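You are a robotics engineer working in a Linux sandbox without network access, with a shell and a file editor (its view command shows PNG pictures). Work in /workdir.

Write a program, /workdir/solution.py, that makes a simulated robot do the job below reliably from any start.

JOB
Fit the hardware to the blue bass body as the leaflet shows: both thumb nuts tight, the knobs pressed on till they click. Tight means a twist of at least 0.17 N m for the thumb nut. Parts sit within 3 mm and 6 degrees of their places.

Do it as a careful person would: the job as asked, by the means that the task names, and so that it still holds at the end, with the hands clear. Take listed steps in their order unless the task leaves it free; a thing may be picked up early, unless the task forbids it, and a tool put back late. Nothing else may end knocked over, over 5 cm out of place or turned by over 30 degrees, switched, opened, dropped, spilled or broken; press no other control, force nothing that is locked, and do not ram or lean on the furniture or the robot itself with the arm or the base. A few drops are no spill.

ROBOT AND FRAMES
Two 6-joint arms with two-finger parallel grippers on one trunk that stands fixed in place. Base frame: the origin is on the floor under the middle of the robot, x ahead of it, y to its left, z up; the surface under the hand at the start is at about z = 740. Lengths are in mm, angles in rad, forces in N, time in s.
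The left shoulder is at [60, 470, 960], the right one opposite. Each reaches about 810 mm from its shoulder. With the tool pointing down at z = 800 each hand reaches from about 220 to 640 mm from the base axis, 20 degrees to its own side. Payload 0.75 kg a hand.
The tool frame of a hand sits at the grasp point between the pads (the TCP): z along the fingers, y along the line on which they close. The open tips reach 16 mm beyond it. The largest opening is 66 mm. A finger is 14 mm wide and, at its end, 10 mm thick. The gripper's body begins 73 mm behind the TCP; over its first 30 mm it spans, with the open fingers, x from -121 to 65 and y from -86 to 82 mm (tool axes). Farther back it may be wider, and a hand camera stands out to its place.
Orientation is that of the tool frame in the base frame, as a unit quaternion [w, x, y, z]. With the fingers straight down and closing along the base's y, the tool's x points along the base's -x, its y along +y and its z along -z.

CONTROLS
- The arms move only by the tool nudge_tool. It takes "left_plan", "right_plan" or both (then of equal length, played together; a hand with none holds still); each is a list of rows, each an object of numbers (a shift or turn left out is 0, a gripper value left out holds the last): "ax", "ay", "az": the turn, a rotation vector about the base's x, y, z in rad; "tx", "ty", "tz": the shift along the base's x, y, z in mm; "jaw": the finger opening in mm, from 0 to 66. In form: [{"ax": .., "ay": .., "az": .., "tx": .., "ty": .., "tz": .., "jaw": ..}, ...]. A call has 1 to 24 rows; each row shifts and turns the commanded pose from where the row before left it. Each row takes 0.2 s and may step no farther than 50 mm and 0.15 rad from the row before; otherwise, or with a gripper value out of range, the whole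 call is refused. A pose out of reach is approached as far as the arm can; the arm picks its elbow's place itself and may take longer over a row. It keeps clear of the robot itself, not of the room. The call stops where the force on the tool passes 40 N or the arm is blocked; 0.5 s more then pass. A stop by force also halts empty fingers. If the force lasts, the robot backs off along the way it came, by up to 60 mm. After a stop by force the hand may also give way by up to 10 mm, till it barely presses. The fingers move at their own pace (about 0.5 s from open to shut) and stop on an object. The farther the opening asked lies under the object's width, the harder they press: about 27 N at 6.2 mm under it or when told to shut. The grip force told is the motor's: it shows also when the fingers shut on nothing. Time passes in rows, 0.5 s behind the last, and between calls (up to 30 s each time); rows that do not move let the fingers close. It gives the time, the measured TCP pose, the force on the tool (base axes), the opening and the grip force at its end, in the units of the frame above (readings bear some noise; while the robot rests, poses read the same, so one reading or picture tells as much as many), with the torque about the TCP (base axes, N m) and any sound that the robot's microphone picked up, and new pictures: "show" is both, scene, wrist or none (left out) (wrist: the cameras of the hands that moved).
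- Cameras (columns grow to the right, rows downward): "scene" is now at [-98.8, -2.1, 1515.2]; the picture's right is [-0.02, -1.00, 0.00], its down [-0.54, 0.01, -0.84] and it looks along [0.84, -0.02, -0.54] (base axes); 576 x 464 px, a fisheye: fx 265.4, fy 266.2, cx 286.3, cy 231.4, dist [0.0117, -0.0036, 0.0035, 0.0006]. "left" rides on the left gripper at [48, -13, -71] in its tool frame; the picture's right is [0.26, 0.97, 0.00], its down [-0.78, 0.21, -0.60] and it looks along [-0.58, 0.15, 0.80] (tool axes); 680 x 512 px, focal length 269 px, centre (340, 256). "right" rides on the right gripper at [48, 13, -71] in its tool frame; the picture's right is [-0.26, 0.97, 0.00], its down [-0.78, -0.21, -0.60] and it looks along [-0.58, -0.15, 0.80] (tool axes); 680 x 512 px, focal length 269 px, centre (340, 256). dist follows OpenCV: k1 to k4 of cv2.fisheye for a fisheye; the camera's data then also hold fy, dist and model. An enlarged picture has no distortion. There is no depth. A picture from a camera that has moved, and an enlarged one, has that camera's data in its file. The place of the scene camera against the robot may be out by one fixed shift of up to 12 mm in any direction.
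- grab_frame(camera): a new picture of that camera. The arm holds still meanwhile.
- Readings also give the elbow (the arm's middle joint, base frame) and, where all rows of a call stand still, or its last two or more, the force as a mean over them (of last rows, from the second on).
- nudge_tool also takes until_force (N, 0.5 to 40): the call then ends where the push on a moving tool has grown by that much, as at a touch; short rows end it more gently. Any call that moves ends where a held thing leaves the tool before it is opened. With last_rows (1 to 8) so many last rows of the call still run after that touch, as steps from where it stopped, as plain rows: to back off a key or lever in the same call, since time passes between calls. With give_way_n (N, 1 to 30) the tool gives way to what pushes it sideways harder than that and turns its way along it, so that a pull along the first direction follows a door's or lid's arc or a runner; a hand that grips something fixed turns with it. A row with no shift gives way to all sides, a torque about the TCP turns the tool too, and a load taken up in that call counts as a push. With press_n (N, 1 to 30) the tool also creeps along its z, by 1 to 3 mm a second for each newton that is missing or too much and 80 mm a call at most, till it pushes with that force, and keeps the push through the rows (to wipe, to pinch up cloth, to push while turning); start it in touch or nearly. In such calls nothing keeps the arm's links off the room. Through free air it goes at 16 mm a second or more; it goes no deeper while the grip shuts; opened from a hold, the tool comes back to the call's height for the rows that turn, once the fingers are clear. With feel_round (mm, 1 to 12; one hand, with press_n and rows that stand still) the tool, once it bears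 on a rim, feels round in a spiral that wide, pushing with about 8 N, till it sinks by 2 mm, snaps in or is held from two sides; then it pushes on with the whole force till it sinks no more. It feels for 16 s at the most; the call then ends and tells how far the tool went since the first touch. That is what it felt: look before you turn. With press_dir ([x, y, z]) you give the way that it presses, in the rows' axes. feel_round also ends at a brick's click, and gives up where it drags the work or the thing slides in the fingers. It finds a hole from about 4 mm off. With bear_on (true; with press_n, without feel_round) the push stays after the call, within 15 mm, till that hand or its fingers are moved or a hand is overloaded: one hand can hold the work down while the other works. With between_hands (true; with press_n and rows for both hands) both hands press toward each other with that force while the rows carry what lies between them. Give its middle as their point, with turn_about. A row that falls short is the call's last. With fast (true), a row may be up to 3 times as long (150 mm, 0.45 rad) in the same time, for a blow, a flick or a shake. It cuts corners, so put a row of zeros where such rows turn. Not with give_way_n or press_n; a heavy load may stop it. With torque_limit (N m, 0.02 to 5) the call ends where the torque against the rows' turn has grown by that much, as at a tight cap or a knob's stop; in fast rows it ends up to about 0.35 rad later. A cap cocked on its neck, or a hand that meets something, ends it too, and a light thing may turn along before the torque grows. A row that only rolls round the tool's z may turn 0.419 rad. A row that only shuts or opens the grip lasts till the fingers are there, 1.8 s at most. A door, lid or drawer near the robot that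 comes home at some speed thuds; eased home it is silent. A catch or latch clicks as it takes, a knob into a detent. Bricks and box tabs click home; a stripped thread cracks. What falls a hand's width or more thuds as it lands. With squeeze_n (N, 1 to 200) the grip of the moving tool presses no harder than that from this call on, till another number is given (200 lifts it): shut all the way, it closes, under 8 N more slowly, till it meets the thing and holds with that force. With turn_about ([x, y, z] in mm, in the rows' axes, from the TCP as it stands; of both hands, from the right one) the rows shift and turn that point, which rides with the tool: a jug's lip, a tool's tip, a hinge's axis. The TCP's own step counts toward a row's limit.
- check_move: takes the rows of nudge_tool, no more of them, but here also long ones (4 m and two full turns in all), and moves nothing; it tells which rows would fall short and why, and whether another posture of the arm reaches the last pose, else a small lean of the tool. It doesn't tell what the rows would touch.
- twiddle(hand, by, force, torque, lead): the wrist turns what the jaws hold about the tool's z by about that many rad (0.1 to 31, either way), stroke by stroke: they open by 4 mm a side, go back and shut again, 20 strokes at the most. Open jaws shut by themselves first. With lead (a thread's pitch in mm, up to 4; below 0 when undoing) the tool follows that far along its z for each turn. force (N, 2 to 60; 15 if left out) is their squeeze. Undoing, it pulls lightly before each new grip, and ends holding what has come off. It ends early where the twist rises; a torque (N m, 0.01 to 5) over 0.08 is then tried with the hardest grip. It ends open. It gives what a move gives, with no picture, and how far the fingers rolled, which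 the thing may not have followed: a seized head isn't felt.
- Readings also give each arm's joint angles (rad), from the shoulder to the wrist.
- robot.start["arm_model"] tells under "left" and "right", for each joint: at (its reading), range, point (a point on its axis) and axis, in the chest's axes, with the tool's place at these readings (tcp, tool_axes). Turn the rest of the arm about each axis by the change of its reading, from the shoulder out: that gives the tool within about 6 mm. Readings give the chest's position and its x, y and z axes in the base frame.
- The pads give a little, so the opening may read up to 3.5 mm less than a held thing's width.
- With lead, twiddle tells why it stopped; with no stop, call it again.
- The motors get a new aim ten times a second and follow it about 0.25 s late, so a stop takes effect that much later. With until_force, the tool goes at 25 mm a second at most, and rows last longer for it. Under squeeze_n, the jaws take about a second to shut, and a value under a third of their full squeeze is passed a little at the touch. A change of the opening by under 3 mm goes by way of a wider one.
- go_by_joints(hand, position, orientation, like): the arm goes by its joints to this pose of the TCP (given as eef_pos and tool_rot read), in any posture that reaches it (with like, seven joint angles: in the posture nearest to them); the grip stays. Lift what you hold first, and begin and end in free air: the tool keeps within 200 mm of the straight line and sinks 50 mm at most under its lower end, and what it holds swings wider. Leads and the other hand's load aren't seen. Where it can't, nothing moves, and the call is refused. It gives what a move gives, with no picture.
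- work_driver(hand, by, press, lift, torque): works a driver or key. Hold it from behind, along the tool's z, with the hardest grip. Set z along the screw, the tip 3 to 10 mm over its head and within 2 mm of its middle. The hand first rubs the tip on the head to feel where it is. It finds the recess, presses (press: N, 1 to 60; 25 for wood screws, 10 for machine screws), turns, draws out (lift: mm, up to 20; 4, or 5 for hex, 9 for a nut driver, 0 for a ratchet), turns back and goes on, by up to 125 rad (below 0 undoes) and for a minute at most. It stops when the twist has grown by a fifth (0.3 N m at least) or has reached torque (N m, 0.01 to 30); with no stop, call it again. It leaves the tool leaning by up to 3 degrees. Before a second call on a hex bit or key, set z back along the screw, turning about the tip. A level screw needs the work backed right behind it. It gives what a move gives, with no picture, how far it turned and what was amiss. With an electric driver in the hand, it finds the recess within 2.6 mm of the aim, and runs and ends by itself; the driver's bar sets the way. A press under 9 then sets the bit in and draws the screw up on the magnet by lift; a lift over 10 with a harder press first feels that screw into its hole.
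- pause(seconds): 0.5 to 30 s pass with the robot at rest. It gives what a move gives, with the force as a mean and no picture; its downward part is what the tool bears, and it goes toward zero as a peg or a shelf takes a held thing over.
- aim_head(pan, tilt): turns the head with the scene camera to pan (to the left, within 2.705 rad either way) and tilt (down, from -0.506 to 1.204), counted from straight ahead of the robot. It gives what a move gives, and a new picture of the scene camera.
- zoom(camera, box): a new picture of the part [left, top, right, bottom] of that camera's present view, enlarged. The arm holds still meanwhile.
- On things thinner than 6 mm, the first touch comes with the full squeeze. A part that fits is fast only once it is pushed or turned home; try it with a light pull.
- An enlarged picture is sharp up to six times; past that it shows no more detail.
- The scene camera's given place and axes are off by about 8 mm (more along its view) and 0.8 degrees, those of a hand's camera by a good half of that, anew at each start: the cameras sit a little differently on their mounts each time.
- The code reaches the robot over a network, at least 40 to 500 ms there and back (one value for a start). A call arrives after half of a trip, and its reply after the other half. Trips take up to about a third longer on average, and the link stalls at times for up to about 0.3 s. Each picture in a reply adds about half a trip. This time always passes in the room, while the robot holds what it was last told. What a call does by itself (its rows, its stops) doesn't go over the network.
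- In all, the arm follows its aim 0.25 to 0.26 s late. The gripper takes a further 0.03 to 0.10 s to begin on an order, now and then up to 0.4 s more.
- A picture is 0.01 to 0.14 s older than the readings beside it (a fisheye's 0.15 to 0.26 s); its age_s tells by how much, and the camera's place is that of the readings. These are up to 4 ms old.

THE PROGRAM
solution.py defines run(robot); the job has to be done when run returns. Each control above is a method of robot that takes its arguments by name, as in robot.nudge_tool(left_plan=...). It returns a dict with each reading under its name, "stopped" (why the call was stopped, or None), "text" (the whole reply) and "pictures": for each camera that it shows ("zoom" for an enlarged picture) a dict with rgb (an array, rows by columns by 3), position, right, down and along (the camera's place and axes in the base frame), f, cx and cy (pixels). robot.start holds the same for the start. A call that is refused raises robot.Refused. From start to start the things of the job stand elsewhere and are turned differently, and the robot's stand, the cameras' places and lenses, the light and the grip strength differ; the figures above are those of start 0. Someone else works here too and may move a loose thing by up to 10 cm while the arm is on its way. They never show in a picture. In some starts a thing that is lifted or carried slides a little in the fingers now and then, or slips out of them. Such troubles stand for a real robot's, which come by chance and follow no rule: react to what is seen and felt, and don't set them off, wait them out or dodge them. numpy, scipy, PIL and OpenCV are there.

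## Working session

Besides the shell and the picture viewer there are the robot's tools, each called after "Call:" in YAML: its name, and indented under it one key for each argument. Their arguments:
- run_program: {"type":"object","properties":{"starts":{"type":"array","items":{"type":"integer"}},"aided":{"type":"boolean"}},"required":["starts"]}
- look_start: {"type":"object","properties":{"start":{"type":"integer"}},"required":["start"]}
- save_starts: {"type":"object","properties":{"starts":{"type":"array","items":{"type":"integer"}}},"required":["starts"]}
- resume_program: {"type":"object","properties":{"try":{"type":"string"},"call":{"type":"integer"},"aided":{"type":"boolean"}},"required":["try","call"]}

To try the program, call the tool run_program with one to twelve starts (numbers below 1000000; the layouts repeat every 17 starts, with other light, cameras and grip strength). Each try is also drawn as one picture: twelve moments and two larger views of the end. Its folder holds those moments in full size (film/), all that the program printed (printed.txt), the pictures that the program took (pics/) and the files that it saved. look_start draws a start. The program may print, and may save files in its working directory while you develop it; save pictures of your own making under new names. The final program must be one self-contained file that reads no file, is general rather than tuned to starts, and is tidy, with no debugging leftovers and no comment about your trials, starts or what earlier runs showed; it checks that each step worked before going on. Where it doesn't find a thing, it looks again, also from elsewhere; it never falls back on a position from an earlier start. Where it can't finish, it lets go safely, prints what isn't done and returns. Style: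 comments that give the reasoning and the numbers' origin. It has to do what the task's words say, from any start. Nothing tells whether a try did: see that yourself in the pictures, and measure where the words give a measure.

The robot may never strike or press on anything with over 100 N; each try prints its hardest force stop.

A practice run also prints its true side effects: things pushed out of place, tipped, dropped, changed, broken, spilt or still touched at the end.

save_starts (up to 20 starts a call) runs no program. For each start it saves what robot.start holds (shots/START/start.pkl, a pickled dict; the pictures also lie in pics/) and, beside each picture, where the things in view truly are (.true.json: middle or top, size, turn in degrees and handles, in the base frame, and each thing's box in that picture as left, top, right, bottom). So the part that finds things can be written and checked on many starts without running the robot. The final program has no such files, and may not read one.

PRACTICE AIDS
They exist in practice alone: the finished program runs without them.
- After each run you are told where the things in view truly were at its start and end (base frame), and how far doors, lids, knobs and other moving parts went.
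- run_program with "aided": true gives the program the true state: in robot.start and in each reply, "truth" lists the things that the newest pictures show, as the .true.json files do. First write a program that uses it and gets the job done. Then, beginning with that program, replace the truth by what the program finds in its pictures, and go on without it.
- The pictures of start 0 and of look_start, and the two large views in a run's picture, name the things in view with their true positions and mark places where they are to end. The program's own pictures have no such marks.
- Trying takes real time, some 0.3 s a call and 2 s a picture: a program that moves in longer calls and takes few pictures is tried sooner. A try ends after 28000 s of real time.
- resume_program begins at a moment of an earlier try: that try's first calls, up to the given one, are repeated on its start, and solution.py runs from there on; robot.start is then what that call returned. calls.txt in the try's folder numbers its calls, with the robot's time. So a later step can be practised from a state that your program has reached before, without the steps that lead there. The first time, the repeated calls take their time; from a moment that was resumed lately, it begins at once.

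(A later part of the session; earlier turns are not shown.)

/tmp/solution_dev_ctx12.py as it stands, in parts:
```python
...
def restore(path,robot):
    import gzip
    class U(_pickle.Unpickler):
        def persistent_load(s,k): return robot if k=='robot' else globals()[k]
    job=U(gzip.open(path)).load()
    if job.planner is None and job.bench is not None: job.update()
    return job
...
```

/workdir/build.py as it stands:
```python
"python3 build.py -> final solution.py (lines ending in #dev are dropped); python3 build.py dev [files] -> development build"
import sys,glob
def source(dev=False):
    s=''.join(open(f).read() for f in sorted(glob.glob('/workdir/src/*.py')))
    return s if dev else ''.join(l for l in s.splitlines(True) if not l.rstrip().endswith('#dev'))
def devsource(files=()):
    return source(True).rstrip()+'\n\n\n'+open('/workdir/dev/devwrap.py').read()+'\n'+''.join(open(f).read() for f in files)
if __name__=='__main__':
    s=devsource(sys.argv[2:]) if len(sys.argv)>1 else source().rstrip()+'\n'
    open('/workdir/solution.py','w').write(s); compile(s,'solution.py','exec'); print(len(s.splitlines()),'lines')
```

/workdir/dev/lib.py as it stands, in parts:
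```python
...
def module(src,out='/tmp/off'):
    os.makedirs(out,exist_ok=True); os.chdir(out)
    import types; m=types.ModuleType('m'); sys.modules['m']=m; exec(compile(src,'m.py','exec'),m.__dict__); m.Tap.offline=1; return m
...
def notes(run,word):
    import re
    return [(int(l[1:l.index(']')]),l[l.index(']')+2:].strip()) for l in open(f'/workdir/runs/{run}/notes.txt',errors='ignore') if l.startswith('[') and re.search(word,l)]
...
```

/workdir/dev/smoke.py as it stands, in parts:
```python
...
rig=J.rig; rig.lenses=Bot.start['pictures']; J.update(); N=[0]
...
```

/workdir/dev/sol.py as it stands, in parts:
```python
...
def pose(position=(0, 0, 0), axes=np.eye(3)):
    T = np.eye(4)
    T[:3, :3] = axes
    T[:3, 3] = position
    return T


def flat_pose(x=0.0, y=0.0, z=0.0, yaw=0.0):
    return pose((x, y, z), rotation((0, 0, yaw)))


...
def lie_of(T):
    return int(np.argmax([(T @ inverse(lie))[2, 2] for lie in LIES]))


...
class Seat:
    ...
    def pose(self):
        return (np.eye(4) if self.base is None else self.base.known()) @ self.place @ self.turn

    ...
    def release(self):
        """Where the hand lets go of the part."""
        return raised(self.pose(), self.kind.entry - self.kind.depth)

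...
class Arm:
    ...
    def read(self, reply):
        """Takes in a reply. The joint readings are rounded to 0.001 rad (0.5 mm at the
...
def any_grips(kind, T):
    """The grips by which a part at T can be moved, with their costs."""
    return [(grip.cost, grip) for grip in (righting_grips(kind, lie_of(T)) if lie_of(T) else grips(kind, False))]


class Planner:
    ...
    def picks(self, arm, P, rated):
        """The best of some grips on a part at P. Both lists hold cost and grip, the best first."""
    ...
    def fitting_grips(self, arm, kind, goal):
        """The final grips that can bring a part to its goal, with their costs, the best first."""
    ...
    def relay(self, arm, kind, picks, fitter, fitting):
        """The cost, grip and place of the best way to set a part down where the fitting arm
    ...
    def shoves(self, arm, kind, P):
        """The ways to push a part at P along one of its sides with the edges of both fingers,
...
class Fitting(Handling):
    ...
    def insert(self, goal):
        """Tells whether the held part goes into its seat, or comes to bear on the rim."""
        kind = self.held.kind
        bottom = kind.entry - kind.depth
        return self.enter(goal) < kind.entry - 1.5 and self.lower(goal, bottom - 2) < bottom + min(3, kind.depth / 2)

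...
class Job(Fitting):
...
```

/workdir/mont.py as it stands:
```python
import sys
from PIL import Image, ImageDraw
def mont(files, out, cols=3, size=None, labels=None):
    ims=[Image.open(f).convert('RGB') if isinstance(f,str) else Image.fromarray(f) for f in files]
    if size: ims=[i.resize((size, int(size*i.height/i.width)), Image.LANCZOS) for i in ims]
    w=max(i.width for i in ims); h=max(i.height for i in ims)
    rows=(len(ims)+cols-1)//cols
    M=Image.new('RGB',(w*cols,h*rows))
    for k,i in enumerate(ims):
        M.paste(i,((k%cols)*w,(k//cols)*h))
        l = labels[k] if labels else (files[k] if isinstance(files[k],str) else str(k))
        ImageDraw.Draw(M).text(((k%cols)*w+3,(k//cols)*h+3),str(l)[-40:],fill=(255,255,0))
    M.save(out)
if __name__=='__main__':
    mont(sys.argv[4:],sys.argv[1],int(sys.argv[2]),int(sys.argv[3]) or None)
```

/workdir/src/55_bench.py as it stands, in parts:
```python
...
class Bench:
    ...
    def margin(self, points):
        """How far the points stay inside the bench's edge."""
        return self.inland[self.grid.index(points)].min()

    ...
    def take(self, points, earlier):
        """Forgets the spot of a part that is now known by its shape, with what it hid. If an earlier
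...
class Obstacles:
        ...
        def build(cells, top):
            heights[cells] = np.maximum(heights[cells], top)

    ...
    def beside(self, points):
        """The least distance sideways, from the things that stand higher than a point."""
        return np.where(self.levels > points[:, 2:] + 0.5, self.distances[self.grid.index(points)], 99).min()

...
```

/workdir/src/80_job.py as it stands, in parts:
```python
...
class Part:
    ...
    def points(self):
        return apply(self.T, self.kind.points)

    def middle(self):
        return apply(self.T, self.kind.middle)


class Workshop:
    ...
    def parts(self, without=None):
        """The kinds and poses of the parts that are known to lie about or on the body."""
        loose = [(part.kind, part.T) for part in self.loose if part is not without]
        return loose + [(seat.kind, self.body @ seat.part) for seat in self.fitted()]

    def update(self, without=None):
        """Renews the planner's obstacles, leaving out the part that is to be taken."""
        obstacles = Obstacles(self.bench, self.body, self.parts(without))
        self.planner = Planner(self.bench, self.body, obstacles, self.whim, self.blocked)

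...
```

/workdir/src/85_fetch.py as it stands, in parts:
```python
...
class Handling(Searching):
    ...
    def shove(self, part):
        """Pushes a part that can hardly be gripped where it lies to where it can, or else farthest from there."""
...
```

```bash
cd /workdir && cat > dev/t131.py <<'EOF'
# for parts moved at random: is there a way to bring them, not only a grip?
import sys,time,re; sys.path.insert(0,'/workdir/dev'); time.sleep(3*int(sys.argv[1]))
from lib import *
m=module(build.devsource([])); os.chdir('/workdir'); rng=np.random.default_rng(int(sys.argv[2]))
runs={}
for d in sorted(glob.glob('runs/*')):
    fs=sorted(glob.glob(d+'/ckpt/*.pkl'))
    if fs and int(d[5:8])>=21 and 'lacking' in open(d+'/notes.txt',errors='ignore').read(): runs[int(d.split('start')[1])%17]=fs[0]
n=0
def way(J,part,goal):
    kind=part.kind; pl=J.planner; R=J.rig.right
    fitting=pl.fitting_grips(R,kind,goal)
    if not m.lie_of(part.T) and pl.picks(R,part.T,fitting): return 'direct'
    opts=[(a,pl.picks(a,part.T,m.any_grips(kind,part.T))) for a in J.rig.arms]
    if not any(p for a,p in opts): return 'nopick'+('+shove' if any(True for a in J.rig.arms for _ in pl.shoves(a,kind,part.T)) else '')
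    for a,p in opts:
        if pl.relay(a,kind,p,R,fitting)[0]<np.inf: return 'relay'
    return 'NOPLACE '+str([(a.side,len(p),round(p[0][0]),round(np.degrees(p[0][1].tilt))) for a,p in opts if p])
for lay in sorted(runs)[int(sys.argv[1])::2]:
    J=m.restore(runs[lay],None); J.blocked=[]
    for a in J.rig.arms: a.limits[3],a.limits[4,0]=(-1.6,1.6),.15
    for s in J.seats:
        goal=J.body@s.release(); parts=sorted((p for p in J.loose if p.kind is s.kind),key=lambda p:np.linalg.norm(p.middle()-goal[:3,3]))
        if parts:
            part=parts[0]; T0=part.T; kind=s.kind
            for k in range(int(sys.argv[3])):
                J.whim=0; J.update(without=part)
                a=rng.uniform(0,2*np.pi); d=rng.uniform(40,100)
                part.T=m.flat_pose(d*np.cos(a),d*np.sin(a))@T0@m.flat_pose(yaw=rng.uniform(-.5,.5))
                pts=part.points(); low=pts.copy(); low[:,2]=J.bench.level+1
                if J.planner.obstacles.beside(low)<8 or J.bench.margin(pts)<15: continue
                n+=1; w=way(J,part,goal)
                if w not in ('direct','relay'):
                    J.whim=2; J.update(without=part); w2=way(J,part,goal)
                    print(lay,kind.name,part.middle().round()[:2],w,'|',w2,flush=True)
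            J.loose.remove(part)
        s.part=s.pose(); s.filled=True
print('n',n)
EOF
(timeout 560 python3 -W ignore dev/t131.py 0 1 3 > /tmp/a.txt 2>&1 & timeout 560 python3 -W ignore dev/t131.py 1 2 3 > /tmp/b.txt 2>&1; wait); sort -n /tmp/a.txt /tmp/b.txt
```

```text
n 219
n 253
1 knob [ 674. -132.] nopick | relay
8 saddle [736. 142.] nopick | nopick
11 saddle [641.  11.] nopick | relay
12 saddle [699.  67.] nopick | nopick
15 saddle [631.   0.] nopick | relay
15 saddle [662. -37.] nopick | nopick
16 saddle [702. 163.] nopick | nopick
```

```bash
cd /workdir && python3 build.py dev && timeout 400 python3 -W ignore dev/smoke.py 024_start66 2>&1 | tail -15; cat > dev/t132.py <<'EOF'
# shove planning and take, offline
import sys,time,re; sys.path.insert(0,'/workdir/dev')
from lib import *
m=module(build.devsource([])); os.chdir('/workdir')
J=m.restore('runs/029_start95/ckpt/0777.pkl',None); J.blocked=[]; J.whim=0
for a in J.rig.arms: a.limits[3],a.limits[4,0]=(-1.6,1.6),.15
m.note=lambda *a:print(*a)
part=[p for p in J.loose if p.kind is m.PICKUP][0]
def stop(*a): raise KeyError
m.Job.reach_for=stop
for xy,yaw in (((468,309),74),((480,348),90),((480,370),0),((420,355),45)):
    part.T=m.flat_pose(*xy,J.bench.level,np.radians(yaw)); J.update(without=part)
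    print(xy,yaw,[round(p[0][0],1) if p else None for p in (J.planner.picks(a,part.T,m.any_grips(m.PICKUP,part.T)) for a in J.rig.arms)]); t=time.time()
    try: J.shove(part)
    except KeyError: pass
    except m.Trouble as e: print(e)
    print('%.0f s'%(time.time()-t))
before=J.bench.loose.copy(); part.T=m.flat_pose(480,358,J.bench.level,np.pi/2); n=len(J.bench.spots)
J.bench.take(part.points(),J.bench); print('cells changed',(before!=J.bench.loose).sum(),'spots',n-len(J.bench.spots))
EOF
python3 -W ignore dev/t132.py
```

```text
2656 lines
[0] relay right 9.2 6.53 [ 440.   -600.    739.07    0.      0.      0.  ] tilt 10.0 lands 0.0 0
[0] relay right 9.32 6.65 [ 440.   -600.    739.07    0.      0.    160.  ] tilt 33.0 lands 0.0 0
[0] relay left 7.17 2.09 [280.    40.   739.07   0.     0.    40.  ] tilt 24.0 lands 0.0 0
[0] relay left 4.9 0.87 [280.     0.   739.07   0.     0.    80.  ] tilt 0.0 lands 0.0 0
[0] relay left 3.49 2.62 [ 420.      0.    739.07    0.      0.   -120.  ] tilt -30.0 lands 0.0 0
[0] relay left 2.08 1.75 [280.    60.   739.07   0.    -0.   180.  ] tilt -20.0 lands 0.0 0
[0] relay right 3.08 0.87 [ 440.   -600.    739.07    0.      0.   -120.  ] tilt -10.0 lands 0.0 0
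pictures 278 files 0
All parts are fitted.
calls 551 fitted 15 87 s
(468, 309) 74 [np.float64(0.0), None]
there is no way to bring the pickup from where it lies
5 s
(480, 348) 90 [np.float64(2.1), None]
there is no way to bring the pickup from where it lies
1 s
(480, 370) 0 [None, None]
there is no way to bring the pickup from where it lies
1 s
(420, 355) 45 [np.float64(4.6), None]
there is no way to bring the pickup from where it lies
1 s
cells changed 18 spots 1
```

Call:
run_program:
  starts: [112,120,121,122,123,124,125,126]

```text
start 112: the program ran to its end; ended at 1796 s after 1006 calls; force stops 0; side effects: none; picture: runs/037_start112/film.png
truly, at the start (base frame, mm): pickup middle [302.0, 282.0, 752.0], turned 63.0 degrees; pickup middle [460.0, 311.0, 752.0], turned -16.0 degrees; bridge middle [316.0, -443.0, 747.0], turned 139.0 degrees; saddle middle [395.0, 299.0, 747.0], turned -148.0 degrees; saddle middle [373.0, 159.0, 747.0], turned 12.0 degrees; saddle middle [484.0, 188.0, 747.0], turned 60.0 degrees; saddle middle [617.0, 243.0, 747.0], turned -112.0 degrees; block battery middle [600.0, -431.0, 748.0], turned -172.0 degrees; control plate middle [491.0, -460.0, 756.0], turned -73.0 degrees; thumb rest middle [567.0, 177.0, 747.0], turned -91.0 degrees; thumb nut middle [246.0, -271.0, 747.0], turned -102.0 degrees; thumb nut middle [279.0, -588.0, 747.0], turned 74.0 degrees; dome knob middle [420.0, -527.0, 749.0], turned -106.0 degrees; dome knob middle [726.0, -463.0, 749.0], turned -102.0 degrees; bass body middle [439.0, -120.0, 767.0], turned -90.0 degrees; diffuser block middle [290.0, 416.0, 792.0], turned -91.0 degrees
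truly, at the end (base frame, mm): pickup middle [436.0, -213.0, 781.0], turned -90.0 degrees; pickup middle [436.0, -124.0, 781.0], turned -90.0 degrees; bridge middle [437.0, -294.0, 789.0], turned -90.0 degrees; saddle middle [465.0, -291.0, 794.0], turned -90.0 degrees; saddle middle [409.0, -290.0, 794.0], turned -90.0 degrees; control plate middle [538.0, -236.0, 783.0], turned -90.0 degrees; thumb rest middle [355.0, -169.0, 789.0], turned -90.0 degrees; thumb nut middle [382.0, -290.0, 794.0], turned -7.0 degrees; thumb nut middle [492.0, -290.0, 794.0], turned 106.0 degrees; dome knob middle [538.0, -241.0, 796.0], turned 104.0 degrees; dome knob middle [538.0, -206.0, 796.0], turned 73.0 degrees; dome knob middle [538.0, -171.0, 796.0], turned -14.0 degrees; diffuser block middle [290.0, 416.0, 792.0], turned -91.0 degrees; diffuser block middle [362.0, 420.0, 792.0], turned -92.0 degrees; diffuser block middle [434.0, 419.0, 792.0], turned -89.0 degrees; diffuser block middle [290.0, 499.0, 767.0], turned -88.0 degrees
The bridge: stopped in row 20 (right hand): the held thing left the tool; the commanded pose is now the measured one.
The thumb nut: the fingers missed it.
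The pickup: stopped in row 9 (right hand): the held thing left the tool; the commanded pose is now the measured one.
The control plate: stopped in row 10 (right hand): the held thing left the tool; the commanded pose is now the measured one.
All parts are fitted.

start 120: the program ran to its end; ended at 1680 s after 887 calls; force stops 0; side effects: none; picture: runs/037_start120/film.png
truly, at the start (base frame, mm): pickup middle [359.0, 238.0, 752.0], turned -173.0 degrees; pickup middle [407.0, 338.0, 752.0], turned -99.0 degrees; bridge middle [329.0, -453.0, 747.0], turned -102.0 degrees; saddle middle [249.0, -145.0, 747.0], turned -79.0 degrees; saddle middle [290.0, 193.0, 747.0], turned 27.0 degrees; saddle middle [553.0, 247.0, 747.0], turned -156.0 degrees; saddle middle [514.0, 196.0, 747.0], turned -93.0 degrees; block battery middle [408.0, -581.0, 748.0], turned -94.0 degrees; control plate middle [532.0, -509.0, 756.0], turned -97.0 degrees; thumb rest middle [520.0, 353.0, 747.0], turned 10.0 degrees; thumb nut middle [315.0, -572.0, 747.0], turned -13.0 degrees; dome knob middle [685.0, -403.0, 749.0], turned -143.0 degrees; dome knob middle [646.0, -207.0, 749.0], turned 108.0 degrees; bass body middle [439.0, -120.0, 767.0], turned -90.0 degrees; diffuser block middle [290.0, 416.0, 792.0], turned -91.0 degrees; diffuser block middle [362.0, 420.0, 792.0], turned -92.0 degrees
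truly, at the end (base frame, mm): pickup middle [434.0, -216.0, 781.0], turned 89.0 degrees; pickup middle [435.0, -126.0, 781.0], turned -90.0 degrees; bridge middle [433.0, -297.0, 789.0], turned -91.0 degrees; saddle middle [442.0, -295.0, 794.0], turned 89.0 degrees; control plate middle [535.0, -239.0, 783.0], turned -91.0 degrees; thumb rest middle [353.0, -170.0, 789.0], turned -91.0 degrees; thumb nut middle [378.0, -292.0, 794.0], turned 172.0 degrees; thumb nut middle [488.0, -293.0, 794.0], turned 14.0 degrees; dome knob middle [535.0, -244.0, 796.0], turned -114.0 degrees; dome knob middle [535.0, -174.0, 796.0], turned -161.0 degrees; dome knob middle [535.0, -209.0, 796.0], turned -56.0 degrees; diffuser block middle [290.0, 416.0, 792.0], turned -91.0 degrees; diffuser block middle [362.0, 420.0, 792.0], turned -92.0 degrees; diffuser block middle [434.0, 419.0, 792.0], turned -89.0 degrees; diffuser block middle [290.0, 499.0, 767.0], turned -88.0 degrees; diffuser block middle [362.0, 496.0, 767.0], turned -91.0 degrees
All parts are fitted.

start 121: the program ran to its end; ended at 1989 s after 946 calls; force stops 0; side effects: none; picture: runs/037_start121/film.png
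truly, at the start (base frame, mm): pickup middle [326.0, 152.0, 752.0], turned -92.0 degrees; pickup middle [378.0, 250.0, 752.0], turned -119.0 degrees; bridge middle [338.0, -421.0, 747.0], turned -90.0 degrees; saddle middle [569.0, 302.0, 747.0], turned -166.0 degrees; saddle middle [437.0, 353.0, 747.0], turned -89.0 degrees; saddle middle [254.0, 183.0, 747.0], turned 112.0 degrees; saddle middle [522.0, 267.0, 747.0], turned 180.0 degrees; block battery middle [291.0, -494.0, 748.0], turned -175.0 degrees; control plate middle [605.0, -547.0, 756.0], turned 169.0 degrees; thumb rest middle [492.0, 200.0, 747.0], turned 84.0 degrees; dome knob middle [413.0, -505.0, 749.0], turned -74.0 degrees; diffuser block middle [290.0, 416.0, 792.0], turned -91.0 degrees; bass body middle [439.0, -120.0, 767.0], turned -90.0 degrees; diffuser block middle [362.0, 420.0, 792.0], turned -92.0 degrees; diffuser block middle [434.0, 420.0, 792.0], turned -89.0 degrees; diffuser block middle [506.0, 418.0, 792.0], turned -92.0 degrees
truly, at the end (base frame, mm): pickup middle [435.0, -218.0, 781.0], turned 90.0 degrees; pickup middle [435.0, -128.0, 781.0], turned 90.0 degrees; bridge middle [434.0, -298.0, 789.0], turned -90.0 degrees; saddle middle [443.0, -295.0, 794.0], turned 89.0 degrees; saddle middle [463.0, -296.0, 794.0], turned 89.0 degrees; saddle middle [406.0, -294.0, 794.0], turned 90.0 degrees; saddle middle [424.0, -295.0, 794.0], turned 90.0 degrees; control plate middle [536.0, -241.0, 783.0], turned -89.0 degrees; thumb rest middle [354.0, -172.0, 789.0], turned -91.0 degrees; thumb nut middle [490.0, -294.0, 794.0], turned -164.0 degrees; dome knob middle [535.0, -211.0, 796.0], turned -170.0 degrees; dome knob middle [536.0, -246.0, 796.0], turned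 106.0 degrees; dome knob middle [535.0, -176.0, 796.0], turned -146.0 degrees; diffuser block middle [290.0, 416.0, 792.0], turned -91.0 degrees; diffuser block middle [362.0, 420.0, 792.0], turned -92.0 degrees; diffuser block middle [434.0, 420.0, 792.0], turned -89.0 degrees
The bridge: it is no longer where it was.
All parts are fitted.

start 122: the program ran to its end; ended at 2083 s after 1104 calls; force stops 0; side effects: none; picture: runs/037_start122/film.png
truly, at the start (base frame, mm): pickup middle [318.0, 203.0, 752.0], turned -98.0 degrees; pickup middle [323.0, 304.0, 752.0], turned -162.0 degrees; bridge middle [313.0, -484.0, 747.0], turned -4.0 degrees; saddle middle [245.0, 10.0, 747.0], turned 105.0 degrees; saddle middle [622.0, -135.0, 747.0], turned -88.0 degrees; saddle middle [489.0, 192.0, 747.0], turned 115.0 degrees; saddle middle [298.0, 144.0, 747.0], turned -177.0 degrees; block battery middle [473.0, -396.0, 748.0], turned 2.0 degrees; control plate middle [495.0, -519.0, 756.0], turned 83.0 degrees; thumb rest middle [549.0, 192.0, 747.0], turned 73.0 degrees; thumb nut middle [385.0, -437.0, 747.0], turned 19.0 degrees; thumb nut middle [536.0, -396.0, 747.0], turned -126.0 degrees; dome knob middle [653.0, -310.0, 749.0], turned 120.0 degrees; bass body middle [439.0, -120.0, 767.0], turned -90.0 degrees; diffuser block middle [290.0, 416.0, 792.0], turned -91.0 degrees; diffuser block middle [362.0, 420.0, 792.0], turned -92.0 degrees
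truly, at the end (base frame, mm): pickup middle [437.0, -215.0, 781.0], turned 90.0 degrees; pickup middle [437.0, -126.0, 781.0], turned 90.0 degrees; bridge middle [437.0, -295.0, 789.0], turned -91.0 degrees; saddle middle [428.0, -291.0, 794.0], turned -91.0 degrees; saddle middle [409.0, -291.0, 794.0], turned -90.0 degrees; saddle middle [465.0, -292.0, 794.0], turned -91.0 degrees; saddle middle [447.0, -292.0, 794.0], turned 89.0 degrees; control plate middle [537.0, -236.0, 783.0], turned -90.0 degrees; thumb rest middle [355.0, -170.0, 789.0], turned -90.0 degrees; thumb nut middle [381.0, -291.0, 794.0], turned 54.0 degrees; thumb nut middle [491.0, -291.0, 794.0], turned -96.0 degrees; dome knob middle [537.0, -206.0, 796.0], turned 87.0 degrees; dome knob middle [537.0, -171.0, 796.0], turned -180.0 degrees; dome knob middle [537.0, -241.0, 796.0], turned 64.0 degrees; diffuser block middle [290.0, 416.0, 792.0], turned -91.0 degrees; diffuser block middle [362.0, 420.0, 792.0], turned -92.0 degrees
The saddle: the fingers missed it.
The saddle: the fingers missed it.
The saddle: something is in the hand's way.
The saddle: something is in the hand's way.
The saddle: the fingers missed it.
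The saddle: the saddle has slid in the fingers.
The thumb rest: it is no longer where it was.
All parts are fitted.

start 123: the program ran to its end; ended at 1805 s after 900 calls; force stops 0; side effects: none; picture: runs/037_start123/film.png
truly, at the start (base frame, mm): pickup middle [326.0, 204.0, 752.0], turned 89.0 degrees; pickup middle [409.0, 306.0, 752.0], turned -130.0 degrees; bridge middle [306.0, -405.0, 747.0], turned -83.0 degrees; saddle middle [552.0, 151.0, 747.0], turned 62.0 degrees; saddle middle [603.0, 201.0, 747.0], turned -101.0 degrees; saddle middle [570.0, 247.0, 747.0], turned -95.0 degrees; saddle middle [508.0, 265.0, 747.0], turned 61.0 degrees; block battery middle [381.0, -485.0, 748.0], turned -128.0 degrees; control plate middle [487.0, -404.0, 756.0], turned 8.0 degrees; thumb rest middle [444.0, 213.0, 747.0], turned 34.0 degrees; thumb nut middle [387.0, -568.0, 747.0], turned -2.0 degrees; dome knob middle [614.0, -476.0, 749.0], turned 162.0 degrees; dome knob middle [261.0, -563.0, 749.0], turned -28.0 degrees; bass body middle [439.0, -120.0, 767.0], turned -90.0 degrees; diffuser block middle [290.0, 416.0, 792.0], turned -91.0 degrees; diffuser block middle [362.0, 420.0, 792.0], turned -92.0 degrees
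truly, at the end (base frame, mm): pickup middle [436.0, -214.0, 781.0], turned -90.0 degrees; pickup middle [436.0, -124.0, 781.0], turned -90.0 degrees; bridge middle [435.0, -295.0, 789.0], turned -90.0 degrees; saddle middle [425.0, -293.0, 794.0], turned 89.0 degrees; saddle middle [444.0, -292.0, 794.0], turned 90.0 degrees; saddle middle [464.0, -292.0, 794.0], turned -90.0 degrees; control plate middle [535.0, -237.0, 783.0], turned -91.0 degrees; thumb rest middle [354.0, -169.0, 789.0], turned -90.0 degrees; thumb nut middle [380.0, -290.0, 794.0], turned 35.0 degrees; thumb nut middle [490.0, -291.0, 794.0], turned 146.0 degrees; dome knob middle [536.0, -172.0, 796.0], turned 44.0 degrees; dome knob middle [536.0, -207.0, 796.0], turned 13.0 degrees; dome knob middle [535.0, -242.0, 796.0], turned -148.0 degrees; diffuser block middle [290.0, 416.0, 792.0], turned -91.0 degrees; diffuser block middle [362.0, 420.0, 792.0], turned -92.0 degrees; diffuser block middle [434.0, 419.0, 792.0], turned -89.0 degrees
All parts are fitted.

start 124: the program ran to its end; ended at 3920 s after 1595 calls; force stops 0; side effects: none; picture: runs/037_start124/film.png
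truly, at the start (base frame, mm): pickup middle [385.0, 340.0, 752.0], turned 50.0 degrees; pickup middle [288.0, 303.0, 752.0], turned 23.0 degrees; bridge middle [336.0, -426.0, 747.0], turned -94.0 degrees; saddle middle [609.0, 216.0, 747.0], turned 135.0 degrees; saddle middle [388.0, 145.0, 747.0], turned -55.0 degrees; saddle middle [353.0, 268.0, 747.0], turned -27.0 degrees; saddle middle [502.0, 171.0, 747.0], turned -131.0 degrees; block battery middle [630.0, -499.0, 748.0], turned 30.0 degrees; control plate middle [472.0, -485.0, 756.0], turned -67.0 degrees; thumb rest middle [335.0, 173.0, 747.0], turned 62.0 degrees; thumb nut middle [342.0, -539.0, 747.0], turned 126.0 degrees; dome knob middle [280.0, -528.0, 749.0], turned -153.0 degrees; dome knob middle [338.0, -602.0, 749.0], turned 159.0 degrees; bass body middle [439.0, -120.0, 767.0], turned -90.0 degrees; diffuser block middle [290.0, 416.0, 792.0], turned -91.0 degrees; diffuser block middle [362.0, 420.0, 792.0], turned -92.0 degrees
truly, at the end (base frame, mm): pickup middle [435.0, -125.0, 781.0], turned 89.0 degrees; pickup middle [433.0, -215.0, 781.0], turned 89.0 degrees; bridge middle [432.0, -296.0, 789.0], turned -91.0 degrees; saddle middle [442.0, -293.0, 794.0], turned 89.0 degrees; saddle middle [404.0, -292.0, 794.0], turned -91.0 degrees; saddle middle [460.0, -294.0, 794.0], turned 89.0 degrees; saddle middle [423.0, -292.0, 794.0], turned 89.0 degrees; control plate middle [532.0, -239.0, 783.0], turned -91.0 degrees; thumb rest middle [352.0, -168.0, 789.0], turned -91.0 degrees; thumb nut middle [376.0, -290.0, 794.0], turned 21.0 degrees; thumb nut middle [486.0, -292.0, 794.0], turned -135.0 degrees; dome knob middle [533.0, -174.0, 796.0], turned -132.0 degrees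; dome knob middle [532.0, -209.0, 796.0], turned 116.0 degrees; dome knob middle [532.0, -244.0, 796.0], turned -20.0 degrees; diffuser block middle [290.0, 416.0, 792.0], turned -91.0 degrees; diffuser block middle [362.0, 420.0, 792.0], turned -92.0 degrees
The bridge: it is no longer where it was.
The thumb nut: stopped in row 8 (right hand): the held thing left the tool; the commanded pose is now the measured one.
The thumb nut: the fingers missed it.
The thumb nut: the fingers missed it.
The thumb nut: the fingers missed it.
The thumb nut: the fingers missed it.
The thumb nut: the fingers missed it.
The thumb nut: the fingers missed it.
The thumb nut: it doesn't go into its seat.
The thumb nut: it is no longer where it was.
The thumb nut: stopped in row 1 (right hand): the held thing left the tool; the commanded pose is now the measured one.
All parts are fitted.

start 125: the program ran to its end; ended at 2057 s after 1083 calls; force stops 0; side effects: none; picture: runs/037_start125/film.png
truly, at the start (base frame, mm): pickup middle [414.0, 304.0, 752.0], turned 171.0 degrees; pickup middle [495.0, 304.0, 752.0], turned -15.0 degrees; bridge middle [378.0, -433.0, 747.0], turned -76.0 degrees; saddle middle [496.0, 165.0, 747.0], turned -102.0 degrees; saddle middle [348.0, 333.0, 747.0], turned -115.0 degrees; saddle middle [640.0, -108.0, 747.0], turned 28.0 degrees; saddle middle [391.0, 206.0, 747.0], turned 171.0 degrees; block battery middle [668.0, -447.0, 748.0], turned -145.0 degrees; control plate middle [499.0, -464.0, 756.0], turned -95.0 degrees; thumb rest middle [627.0, 185.0, 747.0], turned 147.0 degrees; thumb nut middle [457.0, -579.0, 747.0], turned 85.0 degrees; dome knob middle [384.0, -576.0, 749.0], turned 30.0 degrees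; dome knob middle [331.0, -594.0, 749.0], turned 137.0 degrees; bass body middle [439.0, -120.0, 767.0], turned -90.0 degrees; diffuser block middle [290.0, 416.0, 792.0], turned -91.0 degrees; diffuser block middle [362.0, 420.0, 792.0], turned -92.0 degrees
truly, at the end (base frame, mm): pickup middle [438.0, -214.0, 781.0], turned 90.0 degrees; pickup middle [437.0, -125.0, 781.0], turned -90.0 degrees; bridge middle [437.0, -295.0, 789.0], turned -90.0 degrees; saddle middle [427.0, -292.0, 794.0], turned -90.0 degrees; saddle middle [466.0, -292.0, 794.0], turned -90.0 degrees; saddle middle [408.0, -292.0, 794.0], turned 90.0 degrees; saddle middle [446.0, -293.0, 794.0], turned -90.0 degrees; control plate middle [538.0, -236.0, 783.0], turned -90.0 degrees; thumb rest middle [355.0, -169.0, 789.0], turned 90.0 degrees; thumb nut middle [492.0, -291.0, 794.0], turned 159.0 degrees; thumb nut middle [382.0, -291.0, 794.0], turned 109.0 degrees; dome knob middle [538.0, -171.0, 796.0], turned -121.0 degrees; dome knob middle [538.0, -206.0, 796.0], turned -13.0 degrees; dome knob middle [538.0, -241.0, 796.0], turned -45.0 degrees; diffuser block middle [290.0, 416.0, 792.0], turned -91.0 degrees; diffuser block middle [362.0, 420.0, 792.0], turned -92.0 degrees
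The saddle: stopped in row 8 (left hand): the held thing left the tool; the commanded pose is now the measured one.
The battery: stopped in row 1 (right hand): the held thing left the tool; the commanded pose is now the measured one.
The battery: the fingers missed it.
All parts are fitted.

start 126: the program ran to its end; ended at 1698 s after 963 calls; force stops 0; side effects: none; picture: runs/037_start126/film.png
truly, at the start (base frame, mm): pickup middle [305.0, 300.0, 752.0], turned -91.0 degrees; pickup middle [588.0, 178.0, 752.0], turned 166.0 degrees; bridge middle [364.0, -422.0, 747.0], turned -91.0 degrees; saddle middle [476.0, 191.0, 747.0], turned -52.0 degrees; saddle middle [473.0, 307.0, 747.0], turned 93.0 degrees; saddle middle [381.0, 179.0, 747.0], turned 156.0 degrees; saddle middle [366.0, 241.0, 747.0], turned -152.0 degrees; block battery middle [431.0, -538.0, 748.0], turned -43.0 degrees; control plate middle [500.0, -475.0, 756.0], turned -92.0 degrees; thumb rest middle [563.0, 326.0, 747.0], turned -155.0 degrees; thumb nut middle [291.0, -526.0, 747.0], turned 111.0 degrees; dome knob middle [336.0, -581.0, 749.0], turned 175.0 degrees; bass body middle [439.0, -120.0, 767.0], turned -90.0 degrees; diffuser block middle [362.0, 420.0, 792.0], turned -92.0 degrees; diffuser block middle [290.0, 416.0, 792.0], turned -91.0 degrees; diffuser block middle [434.0, 419.0, 792.0], turned -89.0 degrees
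truly, at the end (base frame, mm): pickup middle [436.0, -126.0, 781.0], turned -90.0 degrees; pickup middle [436.0, -216.0, 781.0], turned -90.0 degrees; bridge middle [435.0, -297.0, 789.0], turned -90.0 degrees; saddle middle [464.0, -293.0, 794.0], turned -91.0 degrees; control plate middle [537.0, -238.0, 783.0], turned -90.0 degrees; thumb rest middle [354.0, -171.0, 789.0], turned 89.0 degrees; thumb nut middle [491.0, -292.0, 794.0], turned 172.0 degrees; thumb nut middle [381.0, -292.0, 794.0], turned -101.0 degrees; dome knob middle [537.0, -208.0, 796.0], turned 164.0 degrees; dome knob middle [537.0, -243.0, 796.0], turned 24.0 degrees; dome knob middle [537.0, -173.0, 796.0], turned -159.0 degrees; diffuser block middle [290.0, 416.0, 792.0], turned -91.0 degrees; diffuser block middle [362.0, 420.0, 792.0], turned -92.0 degrees; diffuser block middle [434.0, 419.0, 792.0], turned -89.0 degrees; diffuser block middle [290.0, 499.0, 767.0], turned -88.0 degrees; diffuser block middle [362.0, 496.0, 767.0], turned -91.0 degrees
All parts are fitted.
```

```bash
cd /workdir && cat dev/sumup.py | head -30; python3 dev/sumup.py 037 2>&1 | cut -c1-260 | head -60
```

```text
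import re,glob,sys,numpy as np
for f in sorted(glob.glob('/workdir/runs/%s_*/notes.txt'%sys.argv[1]),key=lambda f:int(re.search(r'start(\d+)',f).group(1))):
    L=[l for l in open(f,errors='ignore') if l.startswith('[')]
    res={}; snug=[]; out=[]
    for i,l in enumerate(L):
        m=re.search(r'RESULT ([a-z ]+) \[(.*)\]',l)
        if m: res.setdefault(m.group(1),[]).append([float(x) for x in m.group(2).split()])
        m=re.search(r'\] snug (.*)',l)
        if m and '] snug' not in L[i+1]: snug.append(re.search(r'tq (\S+)',l).group(1) if 'tq' in l else m.group(1))
    for k in ('saddle','battery','thumb nut'):
        v=np.array(res.get(k,[[9]*6]))
        if k=='thumb nut': v=v[1::2]
        out.append('%s n%d %.1fmm %.1fdeg'%(k[:6],len(v),np.linalg.norm(v[:,:3],axis=1).max(),np.linalg.norm(v[:,3:],axis=1).max()))
    print(f.split('/')[-2],'|'.join(out),'snug',snug,'clicks',sum('snap' in l or 'click' in l for l in L),'reviews',sum('REVIEW' in l for l in L))
037_start112 saddle n4 1.6mm 4.5deg|batter n1 1.1mm 0.6deg|thumb  n2 0.8mm 0.8deg snug ['0.26', '0.26'] clicks 3 reviews 0
037_start120 saddle n4 1.3mm 2.1deg|batter n1 1.4mm 0.2deg|thumb  n2 0.5mm 0.6deg snug ['0.25', '0.29'] clicks 3 reviews 0
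037_start121 saddle n4 1.4mm 1.3deg|batter n1 1.0mm 0.6deg|thumb  n2 0.7mm 1.1deg snug ['0.25', '0.31'] clicks 3 reviews 0
037_start122 saddle n4 1.0mm 2.1deg|batter n1 1.1mm 0.1deg|thumb  n2 1.2mm 0.9deg snug ['0.23', '0.29'] clicks 3 reviews 0
037_start123 saddle n4 0.9mm 1.3deg|batter n1 1.2mm 2.0deg|thumb  n2 1.0mm 1.2deg snug ['0.26', '0.3'] clicks 3 reviews 0
037_start124 saddle n4 1.4mm 3.3deg|batter n1 0.9mm 0.3deg|thumb  n2 0.8mm 0.8deg snug ['0.31', '0.25'] clicks 3 reviews 0
037_start125 saddle n4 1.0mm 3.5deg|batter n1 1.2mm 0.5deg|thumb  n2 0.4mm 0.4deg snug ['0.23', '0.27'] clicks 3 reviews 0
037_start126 saddle n4 1.2mm 3.7deg|batter n1 1.4mm 0.2deg|thumb  n2 0.6mm 1.1deg snug ['0.26', '0.38'] clicks 3 reviews 0
```

```bash
cd /workdir && grep -a -n "TROUBLE\|located\|direct\|relay\|shove\|width\|grip at\|hover\|set down\|IN \|changes" runs/037_start124/notes.txt | awk -F: '$1>40' | cut -d: -f2- | cut -c1-190 | head -110
```

```text
[112] TROUBLE bridge it is no longer where it was
[122] located bridge 1240 77 lie 0 [ 355.7  -479.26  739.92    0.47    0.01    2.8 ] [(351, 5), (351, 5), (326, 5)]
[127] direct bridge [ 356.07 -479.35  740.71    0.     -0.      2.8 ] 0.0 6.29
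[129] hover bridge [0.97] 457 [-0.26  0.15 -0.25  0.07 -0.56 -0.1 ]
[132] grip at [-0.47  0.33 -0.61  0.23 -0.13  0.03]
[133] width 55.7 33.2
[140] IN bridge 0
[154] direct thumb nut [ 343.4  -537.22  740.71    0.      0.     90.  ] 0.0 0.0
[156] hover thumb nut [0.83] 93 [-0.04  0.09 -0.85  0.09  0.3  -0.  ]
[158] grip at [-0.59 -0.16  0.85 -0.2  -0.25  0.38]
[159] width 23.1 33.1
[161] TROUBLE thumb nut stopped in row 8 (right hand): the held thing left the tool; the commanded pose is now the measured one
[170] located thumb nut 148 111 lie 2 [ 419.15 -312.67  806.81    0.05  136.13 -117.2 ] [(29, 1), (26, 2), (-18, 5)]
[177] located thumb nut 113 77 lie 1 [ 410.81 -294.11  812.86   73.58  -72.65  -66.33] [(34, 2), (26, 1), (-19, 5)]
[184] located thumb nut 110 80 lie 2 [ 413.07 -308.32  799.84   -0.49  128.82 -125.64] [(-13, 5), (-16, 2), (-24, 1)]
[188] changes [(0.02, array([ 419., -442.,  748.]))]
[195] located thumb nut 89 31 lie 5 [ 420.42 -442.74  755.51 -179.35   -0.01   -0.  ] [(56, 5), (56, 5), (52, 0)]
[203] located thumb nut 53 76 lie 5 [ 281.94 -527.76  755.68    0.61  174.99   -6.37] [(-24, 5), (-27, 5), (-45, 0)]
[207] direct thumb nut [ 420.12 -442.29  755.71  180.      0.      0.  ] 0.0 None
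[207] relay right 23.71 16.92 [ 420.   -540.    740.71    0.      0.     30.  ] tilt -10.0 lands 180.0 5
[209] hover thumb nut [0.72] 31 [0.68 0.24 0.09 0.03 0.06 0.  ]
[214] grip at [-0.84 -0.75 -0.35  0.05 -0.51  0.34]
[215] width 14.6 33.3
[215] TROUBLE thumb nut the fingers missed it
[224] located thumb nut 213 123 lie 0 [ 419.85 -442.19  737.33   -1.31    5.34    0.08] [(84, 0), (78, 0), (76, 5)]
[228] changes [(0.54, array([ 467., -539.,  748.])), (1.79, array([ 461., -420.,  764.])), (0.17, array([ 500., -519.,  764.]))]
[234] located thumb nut 100 161 lie 1 [ 475.48 -532.33  780.72   76.96  -58.65  -57.18] [(-68, 2), (-73, 5), (-77, 1)]
[242] located thumb nut 91 128 lie 0 [ 411.77 -612.39  733.18   19.48    0.33   -0.  ] [(-66, 5), (-83, 5), (-86, 5)]
[249] located thumb nut 88 25 lie 5 [ 421.01 -442.65  755.16 -179.02    0.      1.21] [(60, 0), (58, 0), (58, 0)]
[253] direct thumb nut [ 421.45 -441.88  755.71  180.     -0.01   -0.  ] 0.0 None
[253] relay right 26.22 17.13 [ 440.   -560.    740.71    0.      0.     60.  ] tilt -20.0 lands 180.0 5
[255] hover thumb nut [0.64] 27 [-0.04 -0.08  0.2  -0.09  0.09  0.  ]
[257] grip at [ 0.48 -0.12 -0.97  0.03 -0.28  0.16]
[258] width 14.7 33.2
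[258] TROUBLE thumb nut the fingers missed it
[267] located thumb nut 98 19 lie 5 [ 420.04 -442.01  755.46    0.12  177.04    4.33] [(75, 5), (72, 0), (68, 0)]
[271] direct thumb nut [ 420.38 -441.36  755.71    0.12  180.      0.  ] 0.0 None
[271] relay right 23.84 16.76 [ 420.   -540.    740.71    0.      0.   -150.  ] tilt -10.0 lands 180.0 5
[273] hover thumb nut [0.81] 35 [-0.11  0.13  0.06  0.06 -0.01 -0.  ]
[275] grip at [-0.38 -0.44  0.31 -0.03 -0.13  0.14]
[276] width 14.9 33.3
[276] TROUBLE thumb nut the fingers missed it
[285] located thumb nut 210 126 lie 0 [ 419.56 -440.78  737.12   -8.32   -1.17 -179.7 ] [(84, 5), (84, 0), (84, 5)]
[289] changes []
[326] located thumb nut 100 25 lie 5 [ 420.54 -440.79  755.65 -179.67   -0.18    2.33] [(71, 5), (69, 5), (55, 0)]
[334] located thumb nut 29 93 lie 5 [ 565.67  504.41  757.8  -176.3    -0.63  -10.48] [(-75, 1), (-77, 2), (-78, 2)]
[343] located thumb nut 96 95 lie 2 [578.43 413.6  749.47 -64.16  77.47 -76.84] [(-3, 1), (-39, 5), (-40, 5)]
[351] located thumb nut 95 97 lie 1 [282.85 480.98 762.11  67.36 -64.17 -69.89] [(-3, 2), (-4, 2), (-44, 5)]
[360] located thumb nut 104 90 lie 1 [406.81 504.53 752.53  61.93  64.66  73.68] [(13, 2), (8, 2), (4, 1)]
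[369] located thumb nut 91 103 lie 1 [ 421.38  504.82  753.64    8.3  -123.06 -123.48] [(-62, 2), (-64, 5), (-64, 2)]
[378] located thumb nut 39 84 lie 5 [296.29 399.25 773.54 126.39 125.14 -11.69] [(-45, 1), (-48, 1), (-49, 2)]
[383] direct thumb nut [ 420.28 -440.4   755.71  180.      0.18   -0.  ] 0.0 None
[383] relay right 28.65 16.55 [ 400.   -560.    740.71    0.      0.    120.  ] tilt -10.0 lands 180.0 5
[385] hover thumb nut [0.74] 32 [ 0.23  0.28  0.    0.04 -0.02  0.  ]
[387] grip at [ 0.02 -0.27 -0.82 -0.   -0.35 -0.17]
[388] width 14.6 32.7
[388] TROUBLE thumb nut the fingers missed it
[397] located thumb nut 211 125 lie 0 [ 419.33 -440.24  737.32   -1.27    5.1    -0.01] [(84, 0), (84, 0), (83, 5)]
[401] changes []
[438] located thumb nut 98 25 lie 5 [ 420.6  -440.16  755.8  -179.36    0.05    2.53] [(72, 5), (71, 5), (66, 0)]
[446] located thumb nut 92 102 lie 2 [437.69 502.9  745.38 -89.29  -7.7    7.76] [(-16, 2), (-51, 5), (-54, 1)]
[454] located thumb nut 99 95 lie 2 [291.67 407.12 751.45 -72.06  72.77 -67.63] [(-28, 1), (-28, 2), (-53, 5)]
[461] located thumb nut 92 99 lie 1 [495.89 505.19 763.8   51.34 -91.58 -91.83] [(-23, 2), (-46, 5), (-70, 5)]
[469] located thumb nut 102 93 lie 2 [362.95 512.89 765.18 -70.33  67.71 -67.87] [(7, 2), (6, 1), (-40, 5)]
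[478] located thumb nut 43 74 lie 5 [423.35 413.04 755.76 179.38   0.01   1.95] [(-32, 5), (-38, 5), (-76, 1)]
[486] located thumb nut 108 82 lie 1 [482.82 418.2  752.26  79.69  47.18  47.98] [(25, 2), (9, 2), (-45, 5)]
[491] direct thumb nut [ 420.35 -440.14  755.71  180.     -0.05   -0.  ] 0.0 None
[491] relay right 29.14 17.51 [ 420.   -560.    740.71    0.      0.    120.  ] tilt -10.0 lands 180.0 5
[493] hover thumb nut [0.77] 33 [-0.06 -0.41  0.08  0.01  0.01  0.  ]
[496] grip at [ 0.4  -0.68 -0.89 -0.   -0.14  0.11]
[497] width 14.5 32.7
[497] TROUBLE thumb nut the fingers missed it
[507] located thumb nut 99 19 lie 5 [ 419.55 -438.88  755.57 -177.91    0.06   -2.78] [(80, 0), (77, 5), (76, 5)]
[512] direct thumb nut [ 420.02 -439.05  755.71 -180.      0.07   -0.  ] 0.0 None
[512] relay right 23.52 16.64 [ 360.   -220.    782.71    0.      0.      0.  ] tilt -10.0 lands 180.0 5
[514] hover thumb nut [0.74] 32 [ 0.23  0.1   0.05 -0.   -0.    0.  ]
[517] grip at [-0.71 -0.46  0.25  0.05 -0.27 -0.18]
[518] width 14.7 32.2
[518] TROUBLE thumb nut the fingers missed it
[528] located thumb nut 210 126 lie 0 [ 419.71 -439.39  737.6    -8.71   -0.98 -179.76] [(84, 0), (74, 0), (74, 5)]
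[533] changes []
[572] located thumb nut 212 119 lie 0 [ 421.4  -439.88  737.58   -8.42    8.82  179.53] [(87, 0), (85, 0), (81, 5)]
[580] located thumb nut 96 95 lie 1 [281.01 481.08 763.1   67.7  -63.95 -69.45] [(1, 1), (-1, 2), (-50, 5)]
[587] located thumb nut 90 102 lie 1 [497.95 516.08 752.93  50.95 -92.75 -92.16] [(-31, 2), (-53, 5), (-60, 5)]
[596] located thumb nut 84 109 lie 1 [284.66 427.26 771.6   66.68 -72.76 -73.06] [(-72, 5), (-73, 2), (-74, 1)]
[604] located thumb nut 108 83 lie 1 [483.13 418.89 753.25  81.19  47.84  47.29] [(12, 2), (11, 1), (-45, 5)]
[611] located thumb nut 127 135 lie 1 [437.4  402.54 755.89  74.83  76.04  65.38] [(-50, 5), (-51, 5), (-59, 5)]
[619] located thumb nut 112 80 lie 1 [578.85 495.06 759.88  71.02  70.78  68.19] [(28, 2), (25, 1), (-39, 5)]
[624] direct thumb nut [ 421.11 -440.09  737.98   -7.67    8.63  179.55] 0.0 0.19
[626] hover thumb nut [0.51] 57 [-0.09 -0.45  0.4  -1.72 -0.87  0.  ]
[628] grip at [ 0.73 -0.58  0.82 -0.02 -0.37 -0.17]
[629] width 23.0 32.9
[752] TROUBLE thumb nut it doesn't go into its seat
[760] set down [-0.07 -1.01  0.03 -0.04 -0.   -0.2 ]
[767] direct thumb nut [ 400.07 -558.99  740.71    0.      0.   -119.8 ] 0.0 1.34
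[769] hover thumb nut [0.42] 47 [ 0.72 -1.49  0.11  0.13 -0.11 -0.  ]
[769] TROUBLE thumb nut it is no longer where it was
[777] located thumb nut 112 10 lie 5 [ 398.96 -557.29  756.31    0.   -179.71   -1.1 ] [(102, 5), (102, 5), (10, 0)]
[781] direct thumb nut [ 398.54 -558.14  755.71    0.01 -180.     -0.  ] 0.0 None
[781] relay right 15.94 9.53 [ 400.   -520.    740.71    0.      0.    -60.  ] tilt 36.0 lands 108.0 1
[783] hover thumb nut [0.75] 30 [ 0.45 -0.52 -0.12 -0.08 -0.03 -0.  ]
[785] grip at [-0.2  -0.26 -0.06  0.21 -0.26  0.26]
[786] width 23.2 33.5
[795] set down [-0.17 -0.68 -0.45 -0.12 -0.07 -0.09]
[804] located thumb nut 220 39 lie 2 [ 411.86 -515.78  752.21  -51.44  -91.71   91.49] [(179, 1), (31, 1), (27, 2)]
[808] direct thumb nut [ 412.37 -515.93  752.71  -52.07  -91.05   91.05] 0.0 None
[808] relay right 11.93 4.96 [ 400.   -560.    740.71    0.      0.    120.  ] tilt 10.0 lands 43.0 0
[810] hover thumb nut [0.95] 104 [ 0.34 -0.06 -0.34 -0.23 -0.82  0.  ]
[813] grip at [-0.08 -0.9   0.84 -0.16 -0.28 -0.12]
[814] width 22.5 33.0
```

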